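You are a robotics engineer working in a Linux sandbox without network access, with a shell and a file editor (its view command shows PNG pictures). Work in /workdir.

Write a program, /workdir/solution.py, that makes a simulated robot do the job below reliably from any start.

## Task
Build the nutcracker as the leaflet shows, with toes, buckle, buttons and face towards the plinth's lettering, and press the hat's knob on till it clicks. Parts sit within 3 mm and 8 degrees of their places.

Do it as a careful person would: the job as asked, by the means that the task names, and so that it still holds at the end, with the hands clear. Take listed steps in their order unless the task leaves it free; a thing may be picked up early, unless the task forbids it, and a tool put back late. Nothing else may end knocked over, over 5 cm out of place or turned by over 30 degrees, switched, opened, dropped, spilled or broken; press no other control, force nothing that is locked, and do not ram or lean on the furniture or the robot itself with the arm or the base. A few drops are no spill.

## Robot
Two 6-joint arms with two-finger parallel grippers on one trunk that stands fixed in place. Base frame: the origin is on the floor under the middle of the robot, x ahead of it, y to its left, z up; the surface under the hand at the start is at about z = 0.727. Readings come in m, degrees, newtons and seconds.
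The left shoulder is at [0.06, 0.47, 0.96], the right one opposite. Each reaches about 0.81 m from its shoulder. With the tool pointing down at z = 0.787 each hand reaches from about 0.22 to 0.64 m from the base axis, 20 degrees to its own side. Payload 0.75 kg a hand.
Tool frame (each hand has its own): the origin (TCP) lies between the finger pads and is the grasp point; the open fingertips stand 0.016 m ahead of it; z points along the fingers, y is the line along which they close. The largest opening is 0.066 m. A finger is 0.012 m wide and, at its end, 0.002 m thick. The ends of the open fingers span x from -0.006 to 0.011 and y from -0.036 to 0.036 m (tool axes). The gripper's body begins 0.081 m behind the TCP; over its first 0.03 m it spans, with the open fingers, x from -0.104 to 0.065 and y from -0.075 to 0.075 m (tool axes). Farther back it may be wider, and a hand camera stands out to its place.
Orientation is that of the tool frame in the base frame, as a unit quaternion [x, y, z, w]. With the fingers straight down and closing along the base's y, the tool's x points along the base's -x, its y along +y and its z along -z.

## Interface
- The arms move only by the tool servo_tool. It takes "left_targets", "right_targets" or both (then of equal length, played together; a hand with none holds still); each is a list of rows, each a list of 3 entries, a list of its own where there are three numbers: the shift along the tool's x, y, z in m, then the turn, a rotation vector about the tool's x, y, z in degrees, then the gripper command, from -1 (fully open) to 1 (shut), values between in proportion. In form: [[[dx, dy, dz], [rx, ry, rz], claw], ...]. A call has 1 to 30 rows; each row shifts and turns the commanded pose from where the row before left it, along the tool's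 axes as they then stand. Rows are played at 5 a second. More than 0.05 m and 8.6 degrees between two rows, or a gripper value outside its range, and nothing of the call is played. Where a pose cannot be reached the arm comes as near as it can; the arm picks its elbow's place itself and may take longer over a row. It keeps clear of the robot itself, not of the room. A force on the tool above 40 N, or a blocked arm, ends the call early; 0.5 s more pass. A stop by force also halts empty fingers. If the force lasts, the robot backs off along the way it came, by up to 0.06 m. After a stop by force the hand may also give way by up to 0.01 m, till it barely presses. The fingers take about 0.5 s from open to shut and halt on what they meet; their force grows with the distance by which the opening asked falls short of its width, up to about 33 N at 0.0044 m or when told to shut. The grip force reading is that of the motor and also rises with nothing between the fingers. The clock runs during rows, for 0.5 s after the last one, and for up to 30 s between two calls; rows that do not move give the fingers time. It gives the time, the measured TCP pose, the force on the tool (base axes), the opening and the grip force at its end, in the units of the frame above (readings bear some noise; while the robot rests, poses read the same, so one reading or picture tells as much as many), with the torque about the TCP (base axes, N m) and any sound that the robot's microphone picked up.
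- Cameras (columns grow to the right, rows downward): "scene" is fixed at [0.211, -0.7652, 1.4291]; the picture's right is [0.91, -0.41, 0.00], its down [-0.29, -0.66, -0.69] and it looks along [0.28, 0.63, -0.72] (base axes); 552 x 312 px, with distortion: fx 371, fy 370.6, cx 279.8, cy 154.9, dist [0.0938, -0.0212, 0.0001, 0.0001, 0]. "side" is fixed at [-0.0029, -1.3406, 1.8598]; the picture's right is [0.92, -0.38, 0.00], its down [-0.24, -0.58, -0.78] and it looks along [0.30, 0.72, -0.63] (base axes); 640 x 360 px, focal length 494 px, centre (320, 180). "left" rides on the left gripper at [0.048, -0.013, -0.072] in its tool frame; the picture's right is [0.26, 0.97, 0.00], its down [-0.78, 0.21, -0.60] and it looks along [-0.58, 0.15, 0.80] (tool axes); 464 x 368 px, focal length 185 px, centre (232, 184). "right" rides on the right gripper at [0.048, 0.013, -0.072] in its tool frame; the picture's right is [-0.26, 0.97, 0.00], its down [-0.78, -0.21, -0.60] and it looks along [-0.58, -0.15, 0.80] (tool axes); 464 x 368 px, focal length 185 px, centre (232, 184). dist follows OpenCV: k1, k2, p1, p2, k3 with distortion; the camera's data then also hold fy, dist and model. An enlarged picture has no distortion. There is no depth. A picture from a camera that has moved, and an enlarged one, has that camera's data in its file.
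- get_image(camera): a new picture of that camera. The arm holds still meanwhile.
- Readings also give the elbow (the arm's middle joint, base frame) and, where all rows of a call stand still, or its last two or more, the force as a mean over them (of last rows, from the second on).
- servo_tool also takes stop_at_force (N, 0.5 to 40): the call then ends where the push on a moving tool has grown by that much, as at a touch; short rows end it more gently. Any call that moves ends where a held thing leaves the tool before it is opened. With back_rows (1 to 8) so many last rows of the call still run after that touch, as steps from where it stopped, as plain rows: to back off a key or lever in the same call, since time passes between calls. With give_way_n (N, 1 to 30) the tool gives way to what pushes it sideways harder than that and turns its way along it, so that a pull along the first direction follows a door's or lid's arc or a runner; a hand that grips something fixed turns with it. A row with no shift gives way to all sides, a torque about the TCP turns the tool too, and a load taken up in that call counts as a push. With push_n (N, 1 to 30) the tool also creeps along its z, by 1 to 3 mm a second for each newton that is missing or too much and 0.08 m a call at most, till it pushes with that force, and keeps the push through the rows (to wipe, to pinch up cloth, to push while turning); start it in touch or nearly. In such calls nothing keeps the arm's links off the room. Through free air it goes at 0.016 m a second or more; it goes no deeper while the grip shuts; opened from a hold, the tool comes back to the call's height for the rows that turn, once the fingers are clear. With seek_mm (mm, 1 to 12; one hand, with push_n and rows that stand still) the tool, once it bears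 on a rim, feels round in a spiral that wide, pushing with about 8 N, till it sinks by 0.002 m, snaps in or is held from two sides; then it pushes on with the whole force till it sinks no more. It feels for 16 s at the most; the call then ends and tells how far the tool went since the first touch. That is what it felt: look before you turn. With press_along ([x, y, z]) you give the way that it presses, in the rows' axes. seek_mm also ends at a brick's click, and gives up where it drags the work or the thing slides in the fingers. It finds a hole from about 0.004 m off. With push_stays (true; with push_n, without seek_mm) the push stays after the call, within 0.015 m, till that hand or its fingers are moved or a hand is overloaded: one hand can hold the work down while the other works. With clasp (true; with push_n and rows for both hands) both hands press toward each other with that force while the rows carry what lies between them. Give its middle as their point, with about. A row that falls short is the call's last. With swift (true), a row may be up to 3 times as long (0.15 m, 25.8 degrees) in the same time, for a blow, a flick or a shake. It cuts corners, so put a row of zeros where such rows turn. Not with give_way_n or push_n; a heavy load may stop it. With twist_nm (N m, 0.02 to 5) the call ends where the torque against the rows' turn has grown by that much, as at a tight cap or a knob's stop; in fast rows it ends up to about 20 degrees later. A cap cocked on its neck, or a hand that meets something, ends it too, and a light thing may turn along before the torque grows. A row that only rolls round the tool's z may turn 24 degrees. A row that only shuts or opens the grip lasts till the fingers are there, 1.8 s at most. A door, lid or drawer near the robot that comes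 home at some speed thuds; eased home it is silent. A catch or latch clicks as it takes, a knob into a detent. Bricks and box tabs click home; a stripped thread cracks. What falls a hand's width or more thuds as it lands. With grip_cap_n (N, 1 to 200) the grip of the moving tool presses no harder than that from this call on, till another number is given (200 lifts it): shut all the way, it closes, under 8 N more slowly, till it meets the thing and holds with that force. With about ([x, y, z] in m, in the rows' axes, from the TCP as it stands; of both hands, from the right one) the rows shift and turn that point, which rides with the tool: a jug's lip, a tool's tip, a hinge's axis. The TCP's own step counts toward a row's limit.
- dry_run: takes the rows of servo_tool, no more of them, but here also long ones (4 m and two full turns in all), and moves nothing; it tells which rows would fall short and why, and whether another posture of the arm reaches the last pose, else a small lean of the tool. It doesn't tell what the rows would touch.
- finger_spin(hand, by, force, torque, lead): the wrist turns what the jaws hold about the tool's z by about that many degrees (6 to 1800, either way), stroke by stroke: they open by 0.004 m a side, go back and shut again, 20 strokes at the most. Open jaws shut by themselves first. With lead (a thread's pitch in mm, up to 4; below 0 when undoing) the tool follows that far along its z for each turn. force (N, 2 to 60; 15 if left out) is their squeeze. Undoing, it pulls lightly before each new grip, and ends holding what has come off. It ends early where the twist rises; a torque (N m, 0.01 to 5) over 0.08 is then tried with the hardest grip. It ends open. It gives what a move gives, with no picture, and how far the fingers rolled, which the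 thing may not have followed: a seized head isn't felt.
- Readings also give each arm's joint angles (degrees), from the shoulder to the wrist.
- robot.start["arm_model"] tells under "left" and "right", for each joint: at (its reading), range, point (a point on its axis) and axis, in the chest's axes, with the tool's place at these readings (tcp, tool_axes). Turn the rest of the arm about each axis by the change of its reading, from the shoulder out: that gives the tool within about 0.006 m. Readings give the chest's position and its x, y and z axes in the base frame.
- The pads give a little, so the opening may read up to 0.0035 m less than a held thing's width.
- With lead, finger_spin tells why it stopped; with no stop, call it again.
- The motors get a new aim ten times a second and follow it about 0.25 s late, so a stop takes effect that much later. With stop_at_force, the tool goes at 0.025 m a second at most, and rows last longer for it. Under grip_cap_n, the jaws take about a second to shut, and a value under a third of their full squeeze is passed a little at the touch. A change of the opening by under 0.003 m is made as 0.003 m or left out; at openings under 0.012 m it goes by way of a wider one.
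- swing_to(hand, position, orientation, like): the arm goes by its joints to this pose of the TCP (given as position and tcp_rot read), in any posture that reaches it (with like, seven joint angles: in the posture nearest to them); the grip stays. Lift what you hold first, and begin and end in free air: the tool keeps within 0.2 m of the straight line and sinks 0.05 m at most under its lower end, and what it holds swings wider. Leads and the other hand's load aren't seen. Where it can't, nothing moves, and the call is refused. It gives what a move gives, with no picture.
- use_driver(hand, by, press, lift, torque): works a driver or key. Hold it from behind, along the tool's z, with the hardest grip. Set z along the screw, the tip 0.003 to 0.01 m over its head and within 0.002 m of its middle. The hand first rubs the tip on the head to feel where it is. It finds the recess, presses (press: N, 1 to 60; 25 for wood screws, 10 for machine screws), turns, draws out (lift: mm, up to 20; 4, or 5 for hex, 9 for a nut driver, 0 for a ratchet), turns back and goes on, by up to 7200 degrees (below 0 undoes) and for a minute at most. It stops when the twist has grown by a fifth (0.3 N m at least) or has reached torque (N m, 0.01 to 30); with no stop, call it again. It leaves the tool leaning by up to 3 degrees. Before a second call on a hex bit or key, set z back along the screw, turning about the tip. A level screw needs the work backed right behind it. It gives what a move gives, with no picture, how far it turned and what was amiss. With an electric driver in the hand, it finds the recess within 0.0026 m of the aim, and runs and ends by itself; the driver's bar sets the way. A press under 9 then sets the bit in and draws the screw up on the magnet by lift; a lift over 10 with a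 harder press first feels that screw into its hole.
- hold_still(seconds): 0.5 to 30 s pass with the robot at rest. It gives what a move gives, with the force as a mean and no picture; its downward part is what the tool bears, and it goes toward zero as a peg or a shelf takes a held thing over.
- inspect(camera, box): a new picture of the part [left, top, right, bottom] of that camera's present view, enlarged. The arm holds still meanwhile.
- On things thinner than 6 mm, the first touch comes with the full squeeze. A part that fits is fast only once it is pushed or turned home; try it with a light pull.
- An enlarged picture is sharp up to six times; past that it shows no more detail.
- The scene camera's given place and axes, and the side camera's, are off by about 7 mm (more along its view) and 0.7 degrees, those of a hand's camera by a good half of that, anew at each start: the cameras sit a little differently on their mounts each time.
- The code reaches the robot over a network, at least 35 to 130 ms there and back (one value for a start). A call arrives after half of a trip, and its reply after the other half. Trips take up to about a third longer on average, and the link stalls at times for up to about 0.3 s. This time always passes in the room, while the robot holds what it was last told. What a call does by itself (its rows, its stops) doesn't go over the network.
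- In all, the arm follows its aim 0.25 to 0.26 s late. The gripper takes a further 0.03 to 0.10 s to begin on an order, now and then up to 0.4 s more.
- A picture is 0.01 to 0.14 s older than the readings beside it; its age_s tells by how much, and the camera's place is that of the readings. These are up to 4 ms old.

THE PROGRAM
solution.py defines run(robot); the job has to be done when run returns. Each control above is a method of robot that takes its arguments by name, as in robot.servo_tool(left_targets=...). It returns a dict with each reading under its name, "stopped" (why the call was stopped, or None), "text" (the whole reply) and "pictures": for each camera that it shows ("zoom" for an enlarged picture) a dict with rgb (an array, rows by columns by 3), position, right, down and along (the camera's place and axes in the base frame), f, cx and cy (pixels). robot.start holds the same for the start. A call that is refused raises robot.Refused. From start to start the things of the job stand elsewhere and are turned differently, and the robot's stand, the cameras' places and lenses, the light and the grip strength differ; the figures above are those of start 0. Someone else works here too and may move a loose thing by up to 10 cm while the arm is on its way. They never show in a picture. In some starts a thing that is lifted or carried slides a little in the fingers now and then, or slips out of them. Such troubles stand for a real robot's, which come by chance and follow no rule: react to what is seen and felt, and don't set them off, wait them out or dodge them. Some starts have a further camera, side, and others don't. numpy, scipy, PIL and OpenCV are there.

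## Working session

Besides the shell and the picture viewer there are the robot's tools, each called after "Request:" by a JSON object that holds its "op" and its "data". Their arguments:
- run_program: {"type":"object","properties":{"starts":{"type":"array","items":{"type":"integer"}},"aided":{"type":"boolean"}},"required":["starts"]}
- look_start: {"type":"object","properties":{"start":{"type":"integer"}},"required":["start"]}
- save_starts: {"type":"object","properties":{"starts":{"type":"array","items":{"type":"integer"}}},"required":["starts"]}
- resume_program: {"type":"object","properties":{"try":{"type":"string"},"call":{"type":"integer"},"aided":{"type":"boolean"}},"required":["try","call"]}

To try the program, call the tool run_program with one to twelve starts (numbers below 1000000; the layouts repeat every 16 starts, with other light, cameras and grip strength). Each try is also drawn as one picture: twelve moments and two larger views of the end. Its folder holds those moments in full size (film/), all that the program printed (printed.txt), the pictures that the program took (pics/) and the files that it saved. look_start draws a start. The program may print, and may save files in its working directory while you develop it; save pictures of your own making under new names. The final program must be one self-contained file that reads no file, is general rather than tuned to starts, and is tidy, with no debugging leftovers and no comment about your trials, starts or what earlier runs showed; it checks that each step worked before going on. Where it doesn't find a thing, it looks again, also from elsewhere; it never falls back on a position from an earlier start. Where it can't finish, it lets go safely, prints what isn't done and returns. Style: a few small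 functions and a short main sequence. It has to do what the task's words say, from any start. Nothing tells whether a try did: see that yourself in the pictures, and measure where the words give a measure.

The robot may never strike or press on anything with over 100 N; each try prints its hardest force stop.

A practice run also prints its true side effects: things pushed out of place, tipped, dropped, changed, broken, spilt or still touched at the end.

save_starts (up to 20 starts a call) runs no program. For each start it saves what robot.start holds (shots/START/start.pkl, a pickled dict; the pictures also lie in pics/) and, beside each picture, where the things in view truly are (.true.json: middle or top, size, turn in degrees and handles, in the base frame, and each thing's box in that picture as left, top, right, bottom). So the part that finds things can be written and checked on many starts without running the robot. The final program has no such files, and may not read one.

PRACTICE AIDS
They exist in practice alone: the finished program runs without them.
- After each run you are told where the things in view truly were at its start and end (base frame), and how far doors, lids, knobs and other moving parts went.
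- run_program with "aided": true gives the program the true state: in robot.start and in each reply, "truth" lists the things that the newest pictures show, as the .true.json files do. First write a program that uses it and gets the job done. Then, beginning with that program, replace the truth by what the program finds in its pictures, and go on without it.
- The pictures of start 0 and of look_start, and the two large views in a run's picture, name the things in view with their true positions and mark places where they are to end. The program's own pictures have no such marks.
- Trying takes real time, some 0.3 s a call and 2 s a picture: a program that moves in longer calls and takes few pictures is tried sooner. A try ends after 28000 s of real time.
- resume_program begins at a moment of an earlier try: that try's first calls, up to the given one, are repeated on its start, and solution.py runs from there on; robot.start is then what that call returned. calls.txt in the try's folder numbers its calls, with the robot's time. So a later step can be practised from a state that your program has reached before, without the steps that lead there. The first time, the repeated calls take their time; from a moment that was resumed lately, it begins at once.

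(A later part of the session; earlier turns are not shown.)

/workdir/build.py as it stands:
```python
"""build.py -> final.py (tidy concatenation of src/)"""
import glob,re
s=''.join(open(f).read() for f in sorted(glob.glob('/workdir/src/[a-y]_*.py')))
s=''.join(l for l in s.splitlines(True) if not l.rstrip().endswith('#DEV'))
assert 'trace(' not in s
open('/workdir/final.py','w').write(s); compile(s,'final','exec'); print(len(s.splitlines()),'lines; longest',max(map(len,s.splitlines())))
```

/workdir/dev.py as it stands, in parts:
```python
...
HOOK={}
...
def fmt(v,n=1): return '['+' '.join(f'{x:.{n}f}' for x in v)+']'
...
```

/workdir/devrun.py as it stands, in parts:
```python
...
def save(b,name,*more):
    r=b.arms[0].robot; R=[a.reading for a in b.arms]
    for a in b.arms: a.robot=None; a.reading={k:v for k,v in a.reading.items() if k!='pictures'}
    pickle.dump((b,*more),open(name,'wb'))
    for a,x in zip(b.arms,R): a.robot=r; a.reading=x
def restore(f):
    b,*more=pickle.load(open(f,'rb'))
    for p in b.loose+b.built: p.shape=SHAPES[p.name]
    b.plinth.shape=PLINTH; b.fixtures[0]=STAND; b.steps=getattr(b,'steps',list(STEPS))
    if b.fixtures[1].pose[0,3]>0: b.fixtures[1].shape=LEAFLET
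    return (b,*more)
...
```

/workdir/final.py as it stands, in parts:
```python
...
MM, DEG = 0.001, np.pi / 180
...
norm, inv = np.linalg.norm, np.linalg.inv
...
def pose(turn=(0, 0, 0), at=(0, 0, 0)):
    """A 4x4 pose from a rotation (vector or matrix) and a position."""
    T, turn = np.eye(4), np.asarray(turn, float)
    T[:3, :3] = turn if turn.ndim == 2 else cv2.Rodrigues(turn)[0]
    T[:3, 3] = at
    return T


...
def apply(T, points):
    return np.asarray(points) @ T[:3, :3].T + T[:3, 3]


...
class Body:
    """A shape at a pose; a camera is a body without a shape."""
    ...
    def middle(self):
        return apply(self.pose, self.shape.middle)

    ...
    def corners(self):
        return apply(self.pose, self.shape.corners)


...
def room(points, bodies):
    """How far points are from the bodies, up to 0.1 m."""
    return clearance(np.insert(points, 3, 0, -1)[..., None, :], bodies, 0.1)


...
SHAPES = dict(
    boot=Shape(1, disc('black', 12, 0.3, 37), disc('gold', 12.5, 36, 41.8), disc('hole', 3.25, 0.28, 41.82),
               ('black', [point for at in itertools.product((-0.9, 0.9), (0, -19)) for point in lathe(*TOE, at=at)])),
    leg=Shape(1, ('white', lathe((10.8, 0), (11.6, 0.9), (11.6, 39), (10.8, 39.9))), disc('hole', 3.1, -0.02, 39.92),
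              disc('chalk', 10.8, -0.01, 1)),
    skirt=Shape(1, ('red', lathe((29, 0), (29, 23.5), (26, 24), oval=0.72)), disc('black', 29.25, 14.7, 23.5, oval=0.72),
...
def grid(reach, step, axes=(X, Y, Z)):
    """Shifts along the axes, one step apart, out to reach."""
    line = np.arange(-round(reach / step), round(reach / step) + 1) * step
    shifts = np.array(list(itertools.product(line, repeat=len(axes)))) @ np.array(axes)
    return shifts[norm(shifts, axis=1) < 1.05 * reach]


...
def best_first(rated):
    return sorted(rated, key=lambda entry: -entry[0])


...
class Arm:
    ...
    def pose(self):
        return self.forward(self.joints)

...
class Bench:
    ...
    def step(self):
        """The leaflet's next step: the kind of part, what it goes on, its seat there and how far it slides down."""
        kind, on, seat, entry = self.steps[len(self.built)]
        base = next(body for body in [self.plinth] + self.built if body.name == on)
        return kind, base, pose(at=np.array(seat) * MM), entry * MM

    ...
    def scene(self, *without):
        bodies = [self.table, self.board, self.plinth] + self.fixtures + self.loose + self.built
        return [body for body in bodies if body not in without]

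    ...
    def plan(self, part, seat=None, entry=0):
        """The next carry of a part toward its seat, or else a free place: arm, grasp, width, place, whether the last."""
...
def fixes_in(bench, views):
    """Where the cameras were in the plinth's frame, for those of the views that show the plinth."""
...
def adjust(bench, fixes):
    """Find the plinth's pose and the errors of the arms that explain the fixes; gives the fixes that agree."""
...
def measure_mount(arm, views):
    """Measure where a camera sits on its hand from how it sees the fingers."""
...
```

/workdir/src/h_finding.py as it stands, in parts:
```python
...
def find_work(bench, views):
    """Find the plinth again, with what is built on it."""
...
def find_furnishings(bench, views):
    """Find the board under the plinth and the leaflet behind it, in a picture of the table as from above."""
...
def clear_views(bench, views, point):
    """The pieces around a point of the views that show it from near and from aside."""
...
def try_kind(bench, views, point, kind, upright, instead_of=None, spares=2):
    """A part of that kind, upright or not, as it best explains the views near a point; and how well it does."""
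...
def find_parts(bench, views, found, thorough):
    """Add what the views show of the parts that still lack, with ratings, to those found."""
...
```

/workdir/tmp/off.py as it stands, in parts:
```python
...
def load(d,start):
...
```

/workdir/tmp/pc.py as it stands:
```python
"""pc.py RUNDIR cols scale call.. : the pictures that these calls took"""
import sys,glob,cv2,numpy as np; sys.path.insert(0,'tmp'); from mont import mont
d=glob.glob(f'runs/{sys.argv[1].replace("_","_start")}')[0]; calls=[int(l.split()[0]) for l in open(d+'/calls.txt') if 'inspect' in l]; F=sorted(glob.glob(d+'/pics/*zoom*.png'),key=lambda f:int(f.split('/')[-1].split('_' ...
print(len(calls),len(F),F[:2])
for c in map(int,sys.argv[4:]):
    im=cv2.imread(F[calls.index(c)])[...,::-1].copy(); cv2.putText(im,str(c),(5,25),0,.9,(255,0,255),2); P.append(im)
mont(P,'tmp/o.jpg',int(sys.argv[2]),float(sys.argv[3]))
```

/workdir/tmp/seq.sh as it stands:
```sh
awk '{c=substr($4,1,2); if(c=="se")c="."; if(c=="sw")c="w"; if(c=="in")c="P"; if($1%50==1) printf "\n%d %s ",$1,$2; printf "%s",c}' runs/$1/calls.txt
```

View /workdir/tmp/o.jpg

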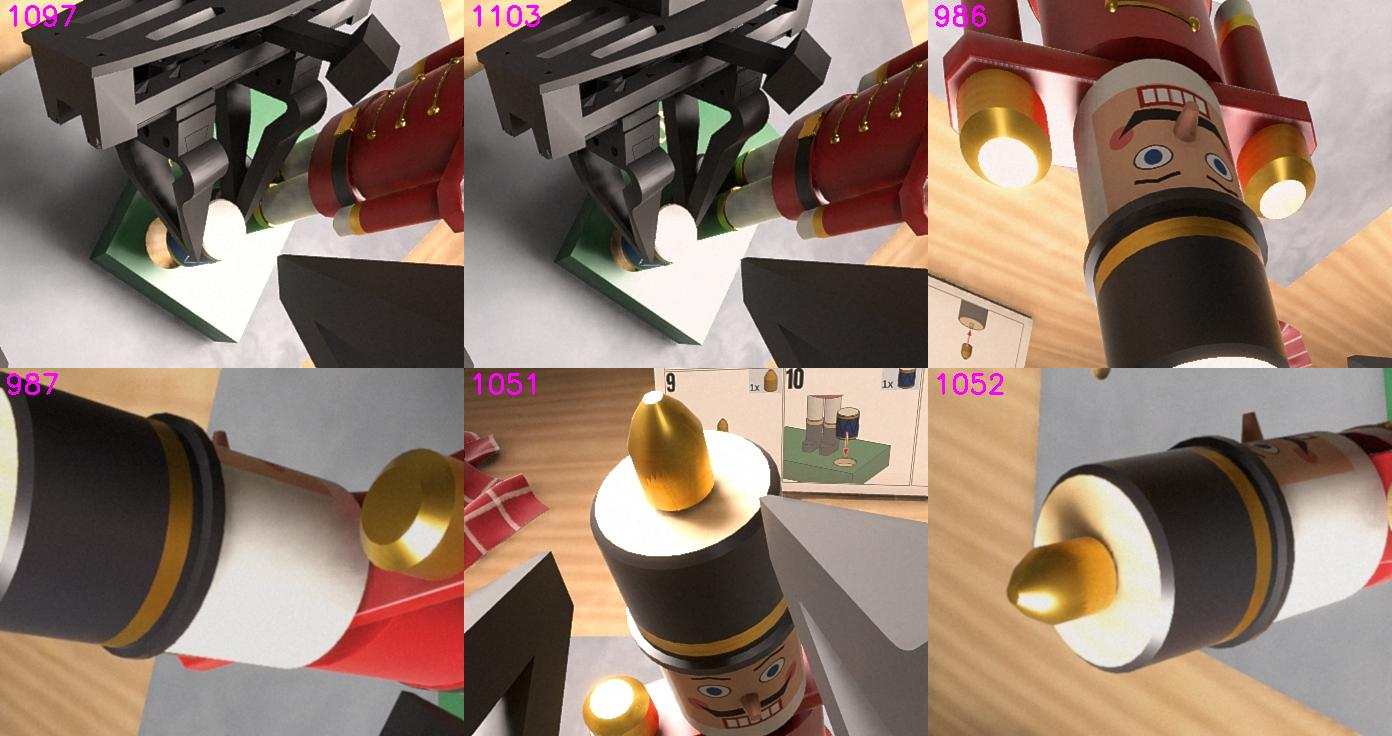

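Request:
{"op": "run_program", "data": {"starts": [432,433,434,435,436,437,438,439], "aided": false}}

```text
start 432: the program ran to its end; ended at 2030 s after 1165 calls; force stops 0; side effects: none; picture: runs/056_start432/film.png
truly, at the start (base frame, m): green plinth middle [0.448, -0.062, 0.809], turned -98.0 degrees; black boot middle [0.615, 0.224, 0.768], turned 9.0 degrees; white leg middle [0.469, 0.086, 0.767], turned -98.0 degrees; black boot middle [0.516, 0.076, 0.768], turned -3.0 degrees; white leg middle [0.333, 0.151, 0.767], turned -113.0 degrees; belted coat skirt middle [0.622, 0.148, 0.764], turned -21.0 degrees; red chest middle [0.542, -0.226, 0.78], turned -164.0 degrees; red arm middle [0.252, -0.418, 0.774], turned -154.0 degrees; red arm middle [0.582, -0.322, 0.774], turned 20.0 degrees; painted head middle [0.396, -0.197, 0.773], turned 39.0 degrees; tall black hat middle [0.308, -0.144, 0.771], turned 136.0 degrees; blue drum middle [0.554, 0.251, 0.765], turned -44.0 degrees; gold hat knob middle [0.355, -0.054, 0.755], turned -75.0 degrees; grey project board middle [0.448, -0.062, 0.741], turned -98.0 degrees
truly, at the end (base frame, m): green plinth middle [0.448, -0.06, 0.809], turned -98.0 degrees; black boot middle [0.449, -0.074, 0.798], turned -97.0 degrees; white leg middle [0.46, -0.047, 0.839], turned -85.0 degrees; black boot middle [0.452, -0.047, 0.798], turned -98.0 degrees; white leg middle [0.456, -0.075, 0.839], turned -101.0 degrees; belted coat skirt middle [0.458, -0.061, 0.876], turned -98.0 degrees; red chest middle [0.458, -0.061, 0.916], turned -98.0 degrees; red arm middle [0.453, -0.1, 0.914], turned 88.0 degrees; red arm middle [0.464, -0.023, 0.914], turned 13.0 degrees; painted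 head middle [0.455, -0.061, 0.963], turned -98.0 degrees; tall black hat middle [0.459, -0.061, 1.004], turned 48.0 degrees; blue drum middle [0.416, -0.111, 0.787], turned -22.0 degrees; gold hat knob middle [0.459, -0.061, 1.032], turned -120.0 degrees
The nutcracker is built and its knob has clicked.

start 433: the program ran to its end; ended at 3024 s after 1636 calls; force stops 0; side effects: none; picture: runs/056_start433/film.png
truly, at the start (base frame, m): green plinth middle [0.377, 0.173, 0.81], turned -173.0 degrees; black boot middle [0.285, 0.336, 0.768], turned -72.0 degrees; white leg middle [0.404, 0.291, 0.767], turned -84.0 degrees; black boot middle [0.556, 0.219, 0.768], turned -38.0 degrees; white leg middle [0.261, 0.254, 0.767], turned -129.0 degrees; belted coat skirt middle [0.516, 0.292, 0.765], turned -60.0 degrees; red chest middle [0.562, -0.027, 0.781], turned 83.0 degrees; red arm middle [0.503, -0.191, 0.774], turned -121.0 degrees; red arm middle [0.427, -0.246, 0.774], turned -158.0 degrees; painted head middle [0.419, -0.066, 0.773], turned 93.0 degrees; tall black hat middle [0.312, 0.028, 0.772], turned -48.0 degrees; blue drum middle [0.442, 0.502, 0.753], turned 103.0 degrees; gold hat knob middle [0.542, 0.118, 0.755], turned 167.0 degrees; grey project board middle [0.418, 0.142, 0.741], turned -84.0 degrees; nutcracker leaflet middle [0.74, -0.046, 0.868], turned -88.0 degrees
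truly, at the end (base frame, m): green plinth middle [0.377, 0.173, 0.81], turned -173.0 degrees; black boot middle [0.364, 0.168, 0.798], turned -172.0 degrees; white leg middle [0.392, 0.164, 0.839], turned 81.0 degrees; black boot middle [0.391, 0.172, 0.798], turned -172.0 degrees; white leg middle [0.365, 0.161, 0.839], turned 80.0 degrees; belted coat skirt middle [0.379, 0.163, 0.877], turned -172.0 degrees; red chest middle [0.379, 0.163, 0.917], turned -173.0 degrees; red arm middle [0.417, 0.168, 0.915], turned -16.0 degrees; red arm middle [0.34, 0.158, 0.915], turned -165.0 degrees; painted head middle [0.378, 0.166, 0.964], turned -172.0 degrees; tall black hat middle [0.378, 0.163, 1.005], turned -38.0 degrees; blue drum middle [0.32, 0.19, 0.787], turned -89.0 degrees; gold hat knob middle [0.378, 0.163, 1.033], turned 55.0 degrees
Trouble: the boot is not where it was seen.
Trouble: no grasp takes the boot to its place.
Trouble: no grasp takes the boot to its place.
Trouble: no grasp takes the boot to its place.
Trouble: the hat is not in the fingers.
The nutcracker is built and its knob has clicked.

start 434: the program ran to its end; ended at 2447 s after 1382 calls; force stops 0; side effects: none; picture: runs/056_start434/film.png
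truly, at the start (base frame, m): green plinth middle [0.492, 0.085, 0.795], turned -1.0 degrees; black boot middle [0.425, 0.37, 0.753], turned -121.0 degrees; white leg middle [0.485, 0.276, 0.753], turned -97.0 degrees; black boot middle [0.284, 0.11, 0.731], turned -100.0 degrees; white leg middle [0.358, 0.208, 0.753], turned -107.0 degrees; belted coat skirt middle [0.634, 0.454, 0.746], turned 21.0 degrees; red chest middle [0.572, -0.097, 0.766], turned 108.0 degrees; red arm middle [0.29, -0.224, 0.759], turned 25.0 degrees; red arm middle [0.522, -0.254, 0.759], turned 115.0 degrees; painted head middle [0.471, -0.084, 0.759], turned 15.0 degrees; tall black hat middle [0.302, -0.017, 0.757], turned 160.0 degrees; blue drum middle [0.563, 0.47, 0.738], turned 161.0 degrees; gold hat knob middle [0.359, -0.068, 0.74], turned 174.0 degrees; grey project board middle [0.467, 0.127, 0.726], turned -97.0 degrees
truly, at the end (base frame, m): green plinth middle [0.493, 0.084, 0.795], turned -1.0 degrees; black boot middle [0.507, 0.086, 0.783], turned -2.0 degrees; white leg middle [0.507, 0.094, 0.824], turned -19.0 degrees; black boot middle [0.479, 0.087, 0.783], turned -1.0 degrees; white leg middle [0.479, 0.094, 0.824], turned -9.0 degrees; belted coat skirt middle [0.494, 0.094, 0.862], turned -2.0 degrees; red chest middle [0.493, 0.094, 0.902], turned -2.0 degrees; red arm middle [0.532, 0.093, 0.9], turned -14.0 degrees; red arm middle [0.455, 0.095, 0.9], turned 171.0 degrees; painted head middle [0.493, 0.091, 0.949], turned -2.0 degrees; tall black hat middle [0.493, 0.094, 0.99], turned -143.0 degrees; blue drum middle [0.548, 0.058, 0.772], turned 30.0 degrees; gold hat knob middle [0.493, 0.094, 1.018], turned -166.0 degrees
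Trouble: the boot is not in the fingers.
The nutcracker is built and its knob has clicked.

start 435: the program ran to its end; ended at 2404 s after 1283 calls; force stops 0; side effects: none; picture: runs/056_start435/film.png
truly, at the start (base frame, m): green plinth middle [0.429, -0.078, 0.808], turned -162.0 degrees; black boot middle [0.618, 0.156, 0.745], turned 126.0 degrees; white leg middle [0.394, 0.042, 0.766], turned -145.0 degrees; black boot middle [0.383, 0.103, 0.767], turned 15.0 degrees; white leg middle [0.558, 0.214, 0.766], turned 86.0 degrees; belted coat skirt middle [0.502, 0.107, 0.763], turned 163.0 degrees; red chest middle [0.585, -0.195, 0.779], turned 110.0 degrees; red arm middle [0.336, -0.443, 0.773], turned -7.0 degrees; red arm middle [0.459, -0.461, 0.773], turned -171.0 degrees; painted head middle [0.486, -0.294, 0.772], turned -143.0 degrees; tall black hat middle [0.419, -0.22, 0.77], turned 146.0 degrees; blue drum middle [0.325, 0.174, 0.764], turned -108.0 degrees; gold hat knob middle [0.312, -0.179, 0.754], turned 87.0 degrees; grey project board middle [0.442, -0.096, 0.74], turned -86.0 degrees; nutcracker leaflet middle [0.748, -0.191, 0.866], turned -84.0 degrees
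truly, at the end (base frame, m): green plinth middle [0.429, -0.079, 0.808], turned -162.0 degrees; black boot middle [0.417, -0.086, 0.796], turned -163.0 degrees; white leg middle [0.446, -0.084, 0.837], turned 162.0 degrees; black boot middle [0.444, -0.077, 0.796], turned -166.0 degrees; white leg middle [0.419, -0.093, 0.837], turned 133.0 degrees; belted coat skirt middle [0.433, -0.089, 0.875], turned -162.0 degrees; red chest middle [0.433, -0.089, 0.915], turned -161.0 degrees; red arm middle [0.396, -0.102, 0.913], turned 152.0 degrees; red arm middle [0.469, -0.076, 0.913], turned 172.0 degrees; painted head middle [0.431, -0.086, 0.962], turned -160.0 degrees; tall black hat middle [0.433, -0.089, 1.003], turned 97.0 degrees; blue drum middle [0.37, -0.072, 0.786], turned -30.0 degrees; gold hat knob middle [0.433, -0.089, 1.031], turned -170.0 degrees
The nutcracker is built and its knob has clicked.

start 436: the program ran to its end; ended at 2194 s after 1243 calls; force stops 0; side effects: none; picture: runs/056_start436/film.png
truly, at the start (base frame, m): green plinth middle [0.393, 0.0, 0.799], turned 3.0 degrees; black boot middle [0.277, 0.145, 0.757], turned 130.0 degrees; white leg middle [0.377, 0.155, 0.756], turned 170.0 degrees; black boot middle [0.232, 0.254, 0.757], turned -166.0 degrees; white leg middle [0.561, -0.053, 0.756], turned 159.0 degrees; belted coat skirt middle [0.427, 0.218, 0.754], turned -82.0 degrees; red chest middle [0.573, -0.175, 0.77], turned -87.0 degrees; red arm middle [0.44, -0.362, 0.763], turned 8.0 degrees; red arm middle [0.614, -0.329, 0.763], turned -135.0 degrees; painted head middle [0.456, -0.181, 0.762], turned 88.0 degrees; tall black hat middle [0.529, 0.035, 0.761], turned 30.0 degrees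; blue drum middle [0.306, 0.292, 0.754], turned -133.0 degrees; gold hat knob middle [0.399, -0.21, 0.748], turned -82.0 degrees; grey project board middle [0.413, 0.014, 0.73], turned -82.0 degrees
truly, at the end (base frame, m): green plinth middle [0.395, -0.002, 0.799], turned 2.0 degrees; black boot middle [0.381, 0.0, 0.787], turned 2.0 degrees; white leg middle [0.38, 0.007, 0.828], turned -118.0 degrees; black boot middle [0.409, 0.001, 0.787], turned 1.0 degrees; white leg middle [0.408, 0.008, 0.828], turned 131.0 degrees; belted coat skirt middle [0.395, 0.008, 0.865], turned 1.0 degrees; red chest middle [0.395, 0.008, 0.905], turned 2.0 degrees; red arm middle [0.356, 0.006, 0.904], turned 150.0 degrees; red arm middle [0.434, 0.009, 0.904], turned -135.0 degrees; painted head middle [0.395, 0.005, 0.953], turned 2.0 degrees; tall black hat middle [0.395, 0.008, 0.994], turned 52.0 degrees; blue drum middle [0.45, -0.026, 0.776], turned -82.0 degrees; gold hat knob middle [0.395, 0.008, 1.022], turned -140.0 degrees
The nutcracker is built and its knob has clicked.

start 437: the program ran to its end; ended at 2522 s after 1443 calls; force stops 0; side effects: none; picture: runs/056_start437/film.png
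truly, at the start (base frame, m): green plinth middle [0.471, -0.029, 0.814], turned -122.0 degrees; black boot middle [0.589, 0.09, 0.773], turned -115.0 degrees; white leg middle [0.513, 0.115, 0.772], turned -36.0 degrees; black boot middle [0.408, 0.124, 0.773], turned -178.0 degrees; white leg middle [0.481, 0.321, 0.751], turned -126.0 degrees; belted coat skirt middle [0.692, 0.092, 0.769], turned 11.0 degrees; red chest middle [0.437, -0.191, 0.785], turned -122.0 degrees; red arm middle [0.26, -0.345, 0.779], turned -152.0 degrees; red arm middle [0.391, -0.39, 0.779], turned 71.0 degrees; painted head middle [0.573, -0.252, 0.759], turned 62.0 degrees; tall black hat middle [0.284, -0.103, 0.777], turned -167.0 degrees; blue drum middle [0.662, 0.28, 0.756], turned -36.0 degrees; gold hat knob middle [0.361, -0.025, 0.76], turned 43.0 degrees; grey project board middle [0.471, -0.029, 0.746], turned -122.0 degrees
truly, at the end (base frame, m): green plinth middle [0.473, -0.029, 0.814], turned -122.0 degrees; black boot middle [0.483, -0.018, 0.803], turned -122.0 degrees; white leg middle [0.489, -0.022, 0.844], turned -42.0 degrees; black boot middle [0.468, -0.042, 0.803], turned -123.0 degrees; white leg middle [0.474, -0.047, 0.844], turned 68.0 degrees; belted coat skirt middle [0.482, -0.034, 0.881], turned -122.0 degrees; red chest middle [0.482, -0.034, 0.921], turned -122.0 degrees; red arm middle [0.461, -0.067, 0.92], turned -25.0 degrees; red arm middle [0.502, -0.001, 0.92], turned 170.0 degrees; painted head middle [0.479, -0.032, 0.969], turned -121.0 degrees; tall black hat middle [0.482, -0.034, 1.009], turned 102.0 degrees; blue drum middle [0.423, -0.062, 0.792], turned -15.0 degrees; gold hat knob middle [0.482, -0.034, 1.037], turned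 -81.0 degrees
Trouble: the right arm was stopped: stopped in row 3 (right hand): the held thing left the tool; the commanded pose is now the measured one.
The nutcracker is built and its knob has clicked.

start 438: the program ran to its end; ended at 2071 s after 1054 calls; force stops 0; side effects: none; picture: runs/056_start438/film.png
truly, at the start (base frame, m): green plinth middle [0.433, -0.021, 0.806], turned -93.0 degrees; black boot middle [0.345, -0.159, 0.765], turned 76.0 degrees; white leg middle [0.441, 0.129, 0.764], turned -93.0 degrees; black boot middle [0.626, 0.167, 0.743], turned 80.0 degrees; white leg middle [0.332, 0.213, 0.764], turned -145.0 degrees; belted coat skirt middle [0.526, 0.161, 0.761], turned -103.0 degrees; red chest middle [0.533, -0.195, 0.777], turned -102.0 degrees; red arm middle [0.299, -0.353, 0.771], turned 119.0 degrees; red arm middle [0.344, -0.402, 0.771], turned 24.0 degrees; painted head middle [0.291, 0.021, 0.77], turned -18.0 degrees; tall black hat middle [0.309, -0.089, 0.769], turned 121.0 degrees; blue drum middle [0.566, 0.293, 0.762], turned 98.0 degrees; gold hat knob middle [0.48, -0.198, 0.752], turned -51.0 degrees; grey project board middle [0.433, -0.021, 0.738], turned -93.0 degrees; nutcracker leaflet middle [0.729, -0.186, 0.865], turned -99.0 degrees
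truly, at the end (base frame, m): green plinth middle [0.435, -0.019, 0.806], turned -93.0 degrees; black boot middle [0.438, -0.006, 0.795], turned -93.0 degrees; white leg middle [0.446, -0.006, 0.836], turned -56.0 degrees; black boot middle [0.437, -0.034, 0.795], turned -93.0 degrees; white leg middle [0.351, 0.289, 0.764], turned -145.0 degrees; belted coat skirt middle [0.526, 0.161, 0.761], turned -103.0 degrees; red chest middle [0.533, -0.195, 0.777], turned -102.0 degrees; red arm middle [0.299, -0.353, 0.771], turned 119.0 degrees; red arm middle [0.344, -0.402, 0.771], turned 24.0 degrees; painted head middle [0.291, 0.021, 0.77], turned -18.0 degrees; tall black hat middle [0.309, -0.089, 0.769], turned 121.0 degrees; blue drum middle [0.566, 0.293, 0.762], turned 98.0 degrees; gold hat knob middle [0.481, -0.197, 0.752], turned 38.0 degrees
Trouble: the leg is not where it was seen.
Trouble: no grasp takes the leg to its place.
Trouble: no grasp takes the leg to its place.
Trouble: no grasp takes the leg to its place.
Trouble: no grasp takes the leg to its place.
Trouble: no grasp takes the leg to its place.
Not fitted: leg, skirt, chest, arm, arm, head, hat, knob, drum.

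start 439: the program ran to its end; ended at 2283 s after 1274 calls; force stops 0; side effects: none; picture: runs/056_start439/film.png
truly, at the start (base frame, m): green plinth middle [0.417, 0.037, 0.8], turned 14.0 degrees; black boot middle [0.391, 0.28, 0.758], turned -77.0 degrees; white leg middle [0.475, 0.172, 0.757], turned -103.0 degrees; black boot middle [0.642, 0.253, 0.758], turned -119.0 degrees; white leg middle [0.563, 0.157, 0.757], turned -30.0 degrees; belted coat skirt middle [0.553, 0.219, 0.755], turned -173.0 degrees; red chest middle [0.508, -0.15, 0.771], turned -37.0 degrees; red arm middle [0.319, -0.349, 0.764], turned 117.0 degrees; red arm middle [0.516, -0.35, 0.764], turned 32.0 degrees; painted head middle [0.379, 0.182, 0.763], turned 177.0 degrees; tall black hat middle [0.268, -0.157, 0.762], turned 25.0 degrees; blue drum middle [0.577, 0.357, 0.743], turned -31.0 degrees; gold hat knob middle [0.311, -0.08, 0.745], turned 135.0 degrees; grey project board middle [0.44, 0.026, 0.731], turned -103.0 degrees
truly, at the end (base frame, m): green plinth middle [0.418, 0.037, 0.8], turned 14.0 degrees; black boot middle [0.404, 0.036, 0.788], turned 15.0 degrees; white leg middle [0.402, 0.043, 0.829], turned -81.0 degrees; black boot middle [0.431, 0.043, 0.788], turned 15.0 degrees; white leg middle [0.429, 0.05, 0.829], turned 15.0 degrees; belted coat skirt middle [0.416, 0.046, 0.866], turned 15.0 degrees; red chest middle [0.416, 0.047, 0.906], turned 17.0 degrees; red arm middle [0.379, 0.036, 0.905], turned 65.0 degrees; red arm middle [0.453, 0.058, 0.905], turned 128.0 degrees; painted head middle [0.417, 0.044, 0.954], turned 17.0 degrees; tall black hat middle [0.416, 0.047, 0.994], turned -47.0 degrees; blue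 drum middle [0.477, 0.026, 0.777], turned -77.0 degrees; gold hat knob middle [0.416, 0.047, 1.023], turned -151.0 degrees
Trouble: the leg is not where it was seen.
The nutcracker is built and its knob has clicked.
```

```bash
cd /workdir; sh tmp/seq.sh 056_start438; echo; sh tmp/seq.sh 056_start433 | head -16
```

```text
1 3.8 .w..wPPPP..wPPPP.wPPPP.wPPPP.wPPPP..w..wPPPP..wPPP
51 69.2 P.wPPPP.wPPPP.wPPPP.w..wP.wP...wP..wP.wP.w..wP.wP.
101 163.3 .wP.wP.wP.....wP..w.wP...wP.w..wP...wP..w.wP.w..wP
151 325.9 ..w.wP.....P..........w..wPPPP..PPPP..............
201 409.3 ............w..wP....wP.wPPPP.w..wP.wP..wP.....P..
251 512.6 .....P....w............wP..wP...wP.....P....P.....
301 620.9 w...........w..wP..w..wP..w..wP.....P.......w..wPP
351 714.8 PP...PPPP......................................w.w
401 775.6 P.w..wP.wPPPP.w..wP.w.wP.wPPPP.w...wP....wP...wP..
451 884.2 ...P.......w.wPPPP..PPPP.......................wPP
501 942.2 PP.w...wP..w..wP..w..wPPPP..wPPPP.wPPPP.wPPPP.wPPP
551 1023.1 P..w..wPPPP..wPPPP.wPPPP.wPPPP.wPPPP..w..wP...wP.w
601 1142.1 .wP.w..wP..w..wP.wP.w..wPPPP..wPPPP.wPPPP.wPPPP.wP
651 1239.0 PPP..w..wPPPP..wPPPP.wPPPP.wPPPP.wPPPP..w..wP..wP.
701 1351.9 w..wP..w..wP..w..wPPPP..wPPPP.wPPPP.wPPPP.wPPPP..w
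751 1450.4 ..wPPPP..wPPPP.wPPPP.wPPPP.wPPPP..wP...wP.wP....wP
801 1556.8 .wPPPP.w..wP...wP..w..wPPPP..wPPPP.wPPPP.wPPPP.wPP
851 1638.8 PP..w..wPPPP..wPPPP.wPPPP.wPPPP.wPPPP.wP....wP.w..
901 1749.5 wP...wP.w..wP...wP.wPPPP..w.wP....wP.w..wPPPP..wPP
951 1855.3 PP.wPPPP.wPPPP.wPPPP..w..wPPPP..wPPPP.wPPPP.wPPPP.
1001 1916.6 wPPPP..w..wP...wP.w.wP.wP.w..wP...wP.wPPPP..w..wP.
1051 2058.5 wP.w

1 5.4 .w..wPPPP..wPPPP.wPPPP.wPPPP.wPPPP..w..wPPPP..wPPP
51 71.1 P.wPPPP.wPPPP.wPPPP..wP....wP..wP..wP.wP....wP...w
101 170.2 P...wP..w.wP..wP....wP....wP..wP.wP..wP.w..wP..w..
151 349.4 wP.....P....................w.wPPPP..PPPP.........
201 426.8 ................w.wP.w..wP.wPPPP..w..wP.w..wP..w..
251 539.1 wPPPP..wPPPP.wPPPP.wPPPP.wPPPP..w..wPPPP..wPPPP.wP
301 600.6 PPP.wPPPP.wPPPP..w..wP..wP..wP..wP.w..wPPPP..wPPPP
351 717.1 .wPPPP.wPPPP.wPPPP..w..wPPPP..wPPPP.wPPPP.wPPPP.wP
401 774.1 PPP..w...wP.....wP.wP..wP..wP...wP.w..wPPPP..wPPPP
451 919.6 .wPPPP.wPPPP.wPPPP..w..wPPPP..wPPPP.wPPPP.wPPPP.wP
501 976.2 PPP..w..wP.wP.wPPPP.w..wP....wP..w..wPPPP..wPPPP.w
551 1116.9 PPPP.wPPPP.wPPPP..w..wPPPP..wPPPP.wPPPP.wPPPP.wPPP
601 1173.4 P..w..wP.wP.wPPPP.w..wP.wP.wP......P..........w..w
651 1304.2 PPPP..PPPP...........................w..wP..wP.wPP
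701 1368.3 PP.w...wP....wP..wPPPP..w...wP..wP...wP.....P.....
```

Request:
{"op": "save_starts", "data": {"starts": [433,438]}}

```text
shots/433: start.pkl, pics/000_scene.true.json, pics/000_right.true.json, pics/000_left.true.json, pics/000_side.true.json
shots/438: start.pkl, pics/000_scene.true.json, pics/000_right.true.json, pics/000_left.true.json, pics/000_side.true.json
```

```bash
cd /workdir && grep inspect runs/056_start438/calls.txt | awk '$1>70&&$1<125||$1>500&&$1<630||$1>690&&$1<725{printf "%s ",$1}'; echo; grep inspect runs/056_start433/calls.txt | awk '$1>70&&$1<135||$1>235&&$1<345{printf "%s ",$1}'; ./py tmp/pc.py 056_438 4 0.8 509 515 594 599 603 609 615 618 695 699 705 711
```

```text
75 78 83 87 90 96 99 103 106 109 116 122 501 502 509 516 523 524 525 526 530 531 532 533 536 537 538 539 542 543 544 545 548 549 550 551 558 559 560 561 565 566 567 568 571 572 573 574 577 578 579 580 583 584 585 586 593 598 603 609 616 619 625 626 627 628 695 699 705 712 719 720 721 722 
73 79 83 87 90 96 101 106 112 116 122 128 132 239 245 252 253 254 255 259 260 261 262 265 266 267 268 271 272 273 274 277 278 279 280 287 288 289 290 294 295 296 297 300 301 302 303 306 307 308 309 312 313 314 315 322 326 330 334 340 341 342 343 369 369 ['runs/056_start438/pics/008_zoom.png', 'runs/056_start438/pics/009_zoom.png']Traceback (most recent call last):
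  File "/workdir/tmp/pc.py", line 6, in <module>
    im=cv2.imread(F[calls.index(c)])[...,::-1].copy(); cv2.putText(im,str(c),(5,25),0,.9,(255,0,255),2); P.append(im)
                    ~~~~~~~~~~~^^^
ValueError: 515 is not in list
```

```bash
cd /workdir && ./py tmp/pc.py 056_438 4 0.8 509 516 593 598 603 609 616 619 695 699 705 712
```

```text
369 369 ['runs/056_start438/pics/008_zoom.png', 'runs/056_start438/pics/009_zoom.png']
```

View /workdir/tmp/o.jpg

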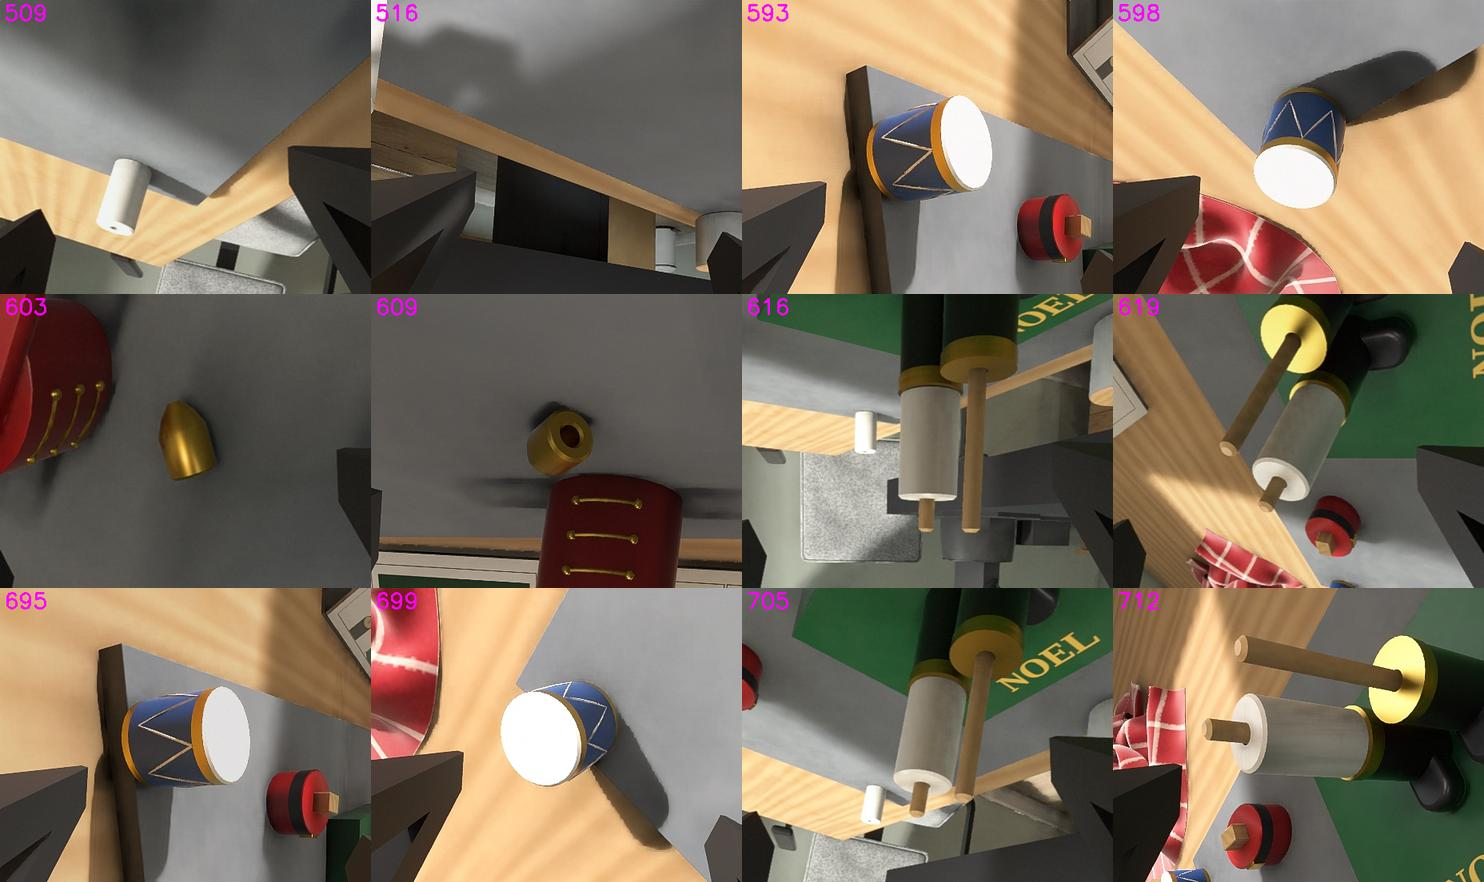

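```bash
cd /workdir && cat > tmp/off5.py <<'EOF'
import sys; sys.path.insert(0,'tmp')
from off import *
for k in ('search','adjust','fix','furnishings','bump','survey','face','work'): HOOK[k]=lambda *a:0
n=int(sys.argv[1]); R,L,nb,T={438:((75,78,83,87,90),(96,99,103,106,109),3,(523,625)),433:((73,79,83,87,90),(96,101,106,112,116),1,(252,340))}[n]
b,calls,tour,close=load(f'runs/056_start{n}',n)
V=tour(calls[0]); fx=adjust(b,list(fixes_in(b,V)))
fx+=list(fixes_in(b,[close(b.arms[1],c) for c in R]+[close(b.arms[0],c) for c in L]))
for a in b.arms: measure_mount(a,V)
fx=adjust(b,fx); print(len(fx),fmt(b.plinth.pose[:3,3],3))
while len(b.built)<nb:
    k,base,seat,_=b.step; b.built.append(Body(SHAPES[k],base.pose@seat,k))
for a in b.arms: a.robot=None
for c in T:
    V=tour(c); find_work(b,V); find_furnishings(b,V); save(b,f'tmp/s{n}_{c}.pkl',V)
    k,base,seat,_=b.step; pt=apply(base.pose@seat,8*MM*Z); r,p=try_kind(b,clear_views(b,V,pt),pt,k,True); print(n,c,k,round(r,2),'mm from the built twin',round(1000*norm(p.middle-b.built[-1].middle),1))
EOF
(./py tmp/off5.py 438 & ./py tmp/off5.py 433; wait)
```

```text
16 [0.435 -0.026 0.744]
438 523 leg 0.61 mm from the built twin 0.2
438 625 leg 0.64 mm from the built twin 0.2
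11 [0.372 0.172 0.747]
433 252 boot 0.54 mm from the built twin 0.6
433 340 boot 0.55 mm from the built twin 0.6
```

```bash
cd /workdir && cat > tmp/e4.py <<'EOF'
import sys; sys.path.insert(0,'tmp'); from ed import ed
ed('f','''    def shift_work(self, shift):''','''    def twins(self, part):
        """The parts of the same kind that are built in already."""
        return [body for body in self.built if body.name == part.name]

    def shift_work(self, shift):''')
ed('h','''    """1, or less for a part that would be upside down, or sunk in the furnishings or the plinth."""''',
'''    """1, or less for a part that would be upside down, or sunk in the furnishings, the plinth or its built-in twin."""''',
'np.interp(room(part.middle, ground) /','np.interp(room(part.middle, ground + bench.twins(part)) /',
'''    off_board = shifts[''','''    shifts = shifts[room(point + shifts, bench.twins(part)) > 6 * MM]
    off_board = shifts[''')
EOF
./py tmp/e4.py; cat > tmp/off6.py <<'EOF'
import sys; sys.path.insert(0,'tmp')
from off import *
for k in ('search','adjust','fix','furnishings','survey','face','bump'): HOOK[k]=lambda *a:0
for f in sys.argv[1:]:
    b,V=restore(f'tmp/s{f}.pkl'); F=[]; t=time.process_time(); find_parts(b,V,F,False); k=b.step[0]
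    print(f,[(round(float(r),2),fmt(p.middle,3),p in b.loose) for r,p in best_first(F) if p.name==k][:3],len(b.loose)+len(b.built),round(time.process_time()-t))
    for tw in b.twins(Body(None,None,k)):
        for z in (6,20,35):
            size=SHAPES[k].radius; s=grid(12*MM+.45*size,2.5*MM+.06*size,(X,Y)); print(min((room(apply(tw.pose,np.array([0,y,z])*MM)+s,[tw])>6*MM).sum() for y in range(-20,10,2)),end=' ')
    print()
for k in ('boot','leg','arm'):
    size=SHAPES[k].radius; s=grid(12*MM+.45*size,2.5*MM+.06*size,(X,Y)); B=Body(SHAPES[k],pose()); print(k,len(s),min((room(np.array([0,y,z])*MM+s,[B])>6*MM).sum() for y in range(-20,10,2) for z in range(0,80,4)))
EOF
(./py tmp/off6.py 438_523 438_625 & ./py tmp/off6.py 433_252 433_340; wait)
```

```text
433_252 [(0.71, '[0.318 0.273 0.767]', True), (0.13, '[0.502 0.295 0.769]', False), (0.05, '[0.372 0.168 0.801]', False)] 12 21
38 60 58 
433_340 [(0.73, '[0.318 0.272 0.767]', True), (0.1, '[0.539 0.138 0.764]', False), (0.1, '[0.501 0.278 0.764]', False)] 12 21
38 60 58 
boot 121 39
leg 113 44
arm 137 96
438_523 [(0.67, '[0.356 0.285 0.764]', True), (0.18, '[0.572 0.291 0.761]', False), (0.12, '[0.446 -0.032 0.827]', False)] 12 24
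44 44 44 
438_625 [(0.71, '[0.357 0.285 0.764]', True), (0.14, '[0.446 -0.034 0.837]', False), (0.13, '[0.446 -0.032 0.827]', False)] 12 25
44 44 44 
boot 121 39
leg 113 44
arm 137 96
```

```bash
cd /workdir && cat > tmp/st.py <<'EOF'
from devrun import *
HOOK['plan']=lambda *a:C.append(a[1]); rng=np.random.default_rng(int(sys.argv[1])); by={}
for d in sorted(glob.glob('runs/0[34]*')):
    S=sorted(glob.glob(d+'/state*.pkl'),key=lambda f:int(f.split('state')[-1][:-4]))
    if S and int(S[0].split('state')[-1][:-4])<300: by[int(d.split('start')[1])%16]=S[0]
print(sorted(by)); t0=time.time(); n=0; C=[]; bad=[]
while time.time()-t0<float(sys.argv[2]):
    L=rng.choice(list(by)); b=restore(by[L])[0]; b.refuted=[]; b.suspects=[]
    if b.built or len(b.loose)<12: continue
    for _ in range(rng.integers(12)):
        k,base,seat,_=b.step; p=min([p for p in b.loose if p.name==k],key=lambda p:norm(p.middle-base.middle)); b.loose.remove(p); p.pose=base.pose@seat; b.built.append(p)
    k,base,seat,entry=b.step; p=min([p for p in b.loose if p.name==k],key=lambda p:norm(p.middle-base.middle)); T0=p.pose; z=p.corners[:,2].min()
    onb=z>b.board.pose[2,3]-.004
    for _ in range(300):
        a=rng.uniform(0,7); p.pose=pose(at=rng.uniform(.04,.1)*np.array([np.cos(a),np.sin(a),0]))@T0
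        g=room(p.corners,b.scene(p)[2:]).min(); inb=room(np.c_[p.corners[:,:2],0*p.corners[:,0]+b.board.pose[2,3]-.006],[b.board])<0
        if .003<g<.03 and (inb.all() if onb else not inb.any()) and p.middle[0]>.23: break
    else: continue
    n+=1
    try: b.plan(p,base.pose@seat,entry)
    except Trouble as e:
        near=min(b.scene(p)[2:],key=lambda o:room(p.corners,[o]).min()); print('L',L,len(b.built),k,'tilt',round(np.degrees(np.arccos(p.pose[2,2]))),fmt(p.middle,2),'gap',round(g*1000),near.name,flush=True); save(b,f'tmp/bad{sys.argv[1]}_{len(bad)}.pkl',p); bad.append(1)
print(n,len(bad),np.percentile([c for c in C],[50,80,95]))
EOF
(./py tmp/st.py 1 400 & ./py tmp/st.py 2 400; wait)
```

```text
[0, 1, 2, 3, 4, 5, 6, 7, 8, 9, 10, 11, 12, 13, 14, 15]
L 15 4 skirt tilt 31 [0.70 0.09 0.75] gap 27 
L 14 8 head tilt 89 [0.64 0.00 0.75] gap 30 
L 15 4 skirt tilt 31 [0.66 -0.02 0.75] gap 24 
[0, 1, 2, 3, 4, 5, 6, 7, 8, 9, 10, 11, 12, 13, 14, 15]
L 15 4 skirt tilt 31 [0.70 0.05 0.75] gap 14 
L 6 1 boot tilt 88 [0.68 0.08 0.75] gap 25 
L 15 4 skirt tilt 31 [0.70 0.08 0.75] gap 20 
L 15 10 knob tilt 88 [0.49 0.01 0.74] gap 5 plinth
187 2 [ 1.24  3.9  14.81]
207 5 [ 1.36  3.85 10.72]
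```

```bash
cd /workdir && cat > tmp/s3.py <<'EOF'
from devrun import *
for k in ('search','adjust','fix','furnishings','survey','face','bump','work'): HOOK[k]=lambda *a:0
out=[]
for d in sorted(glob.glob('runs/0[34]*'))[int(sys.argv[1])::2]:
    for f in glob.glob(d+'/survey*.pkl'):
        call=int(f.split('survey')[1][:-4])
        if call<200: continue
        b,V=restore(f)
        if not 0<len(b.built)<12: continue
        _,TR=pickle.load(open(d+'/lag.pkl','rb')); find_work(b,V); find_furnishings(b,V); b.loose=[]; k,base,seat,_=b.step; pt=apply(base.pose@seat,8*MM*Z)
        R=[try_kind(b,clear_views(b,V,pt),pt,k,u)[0] for u in (True,False)]; m=apply(base.pose@seat,SHAPES[k].middle)
        there=any(t['name'].endswith(k) and norm(t['centre']-m)<.016 for _,c,T in TR if call-60<c<=call for t in T or [])
        out.append(f"{len(b.built)}{k}{'*'*there}:{R[0]*100:.0f}/{R[1]*100:.0f}")
print(*sorted(out))
EOF
(timeout 560 ./py tmp/s3.py 0 & timeout 560 ./py tmp/s3.py 1; wait)
```

```text
10knob:0/0 10knob:0/0 11drum:6/10 11drum:6/10 11drum:6/11 11drum:9/13 2leg:13/14 2leg:7/13 3leg:10/11 3leg:10/15 3leg:11/13 3leg:11/16 3leg:11/16 3leg:15/22 3leg:16/17 3leg:24/15 3leg:9/12 4skirt:5/4 4skirt:5/5 5chest:10/10 5chest:8/11 8head:11/8 8head:9/11
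10knob:0/0 10knob:0/0 10knob:11/18 10knob:12/18 10knob:13/21 10knob:2/13 10knob:9/19 1boot*:53/15 1boot:5/9 2leg:19/17 3leg:11/11 3leg:11/15 3leg:11/4 3leg:15/17 3leg:8/14 3leg:8/6 3leg:9/13 4skirt:5/5 4skirt:5/5 4skirt:5/6 4skirt:6/6 4skirt:9/6 5chest:11/9 7arm:9/12 8head:10/7 8head:10/9 8head:8/8 8head:9/10 8head:9/8 9hat:12/8 9hat:15/7
```

```bash
cd /workdir && ./py build.py && cp final.py solution.py && cp final.py tmp/solution_v6.py && rm -rf tmp/src_v6 && cp -r src tmp/src_v6 && diff tmp/solution_v5.py solution.py
```

```text
1702 lines; longest 134
946a947,950
>     def twins(self, part):
>         """The parts of the same kind that are built in already."""
>         return [body for body in self.built if body.name == part.name]
> 
1273c1277
<     """1, or less for a part that would be upside down, or sunk in the furnishings or the plinth."""
---
>     """1, or less for a part that would be upside down, or sunk in the furnishings, the plinth or its built-in twin."""
1276c1280
<     afloat = np.interp(room(part.middle, ground) / part.shape.half.min(), (0.2, 0.5), (0, 1))
---
>     afloat = np.interp(room(part.middle, ground + bench.twins(part)) / part.shape.half.min(), (0.2, 0.5), (0, 1))
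1285a1290
>     shifts = shifts[room(point + shifts, bench.twins(part)) > 6 * MM]
```

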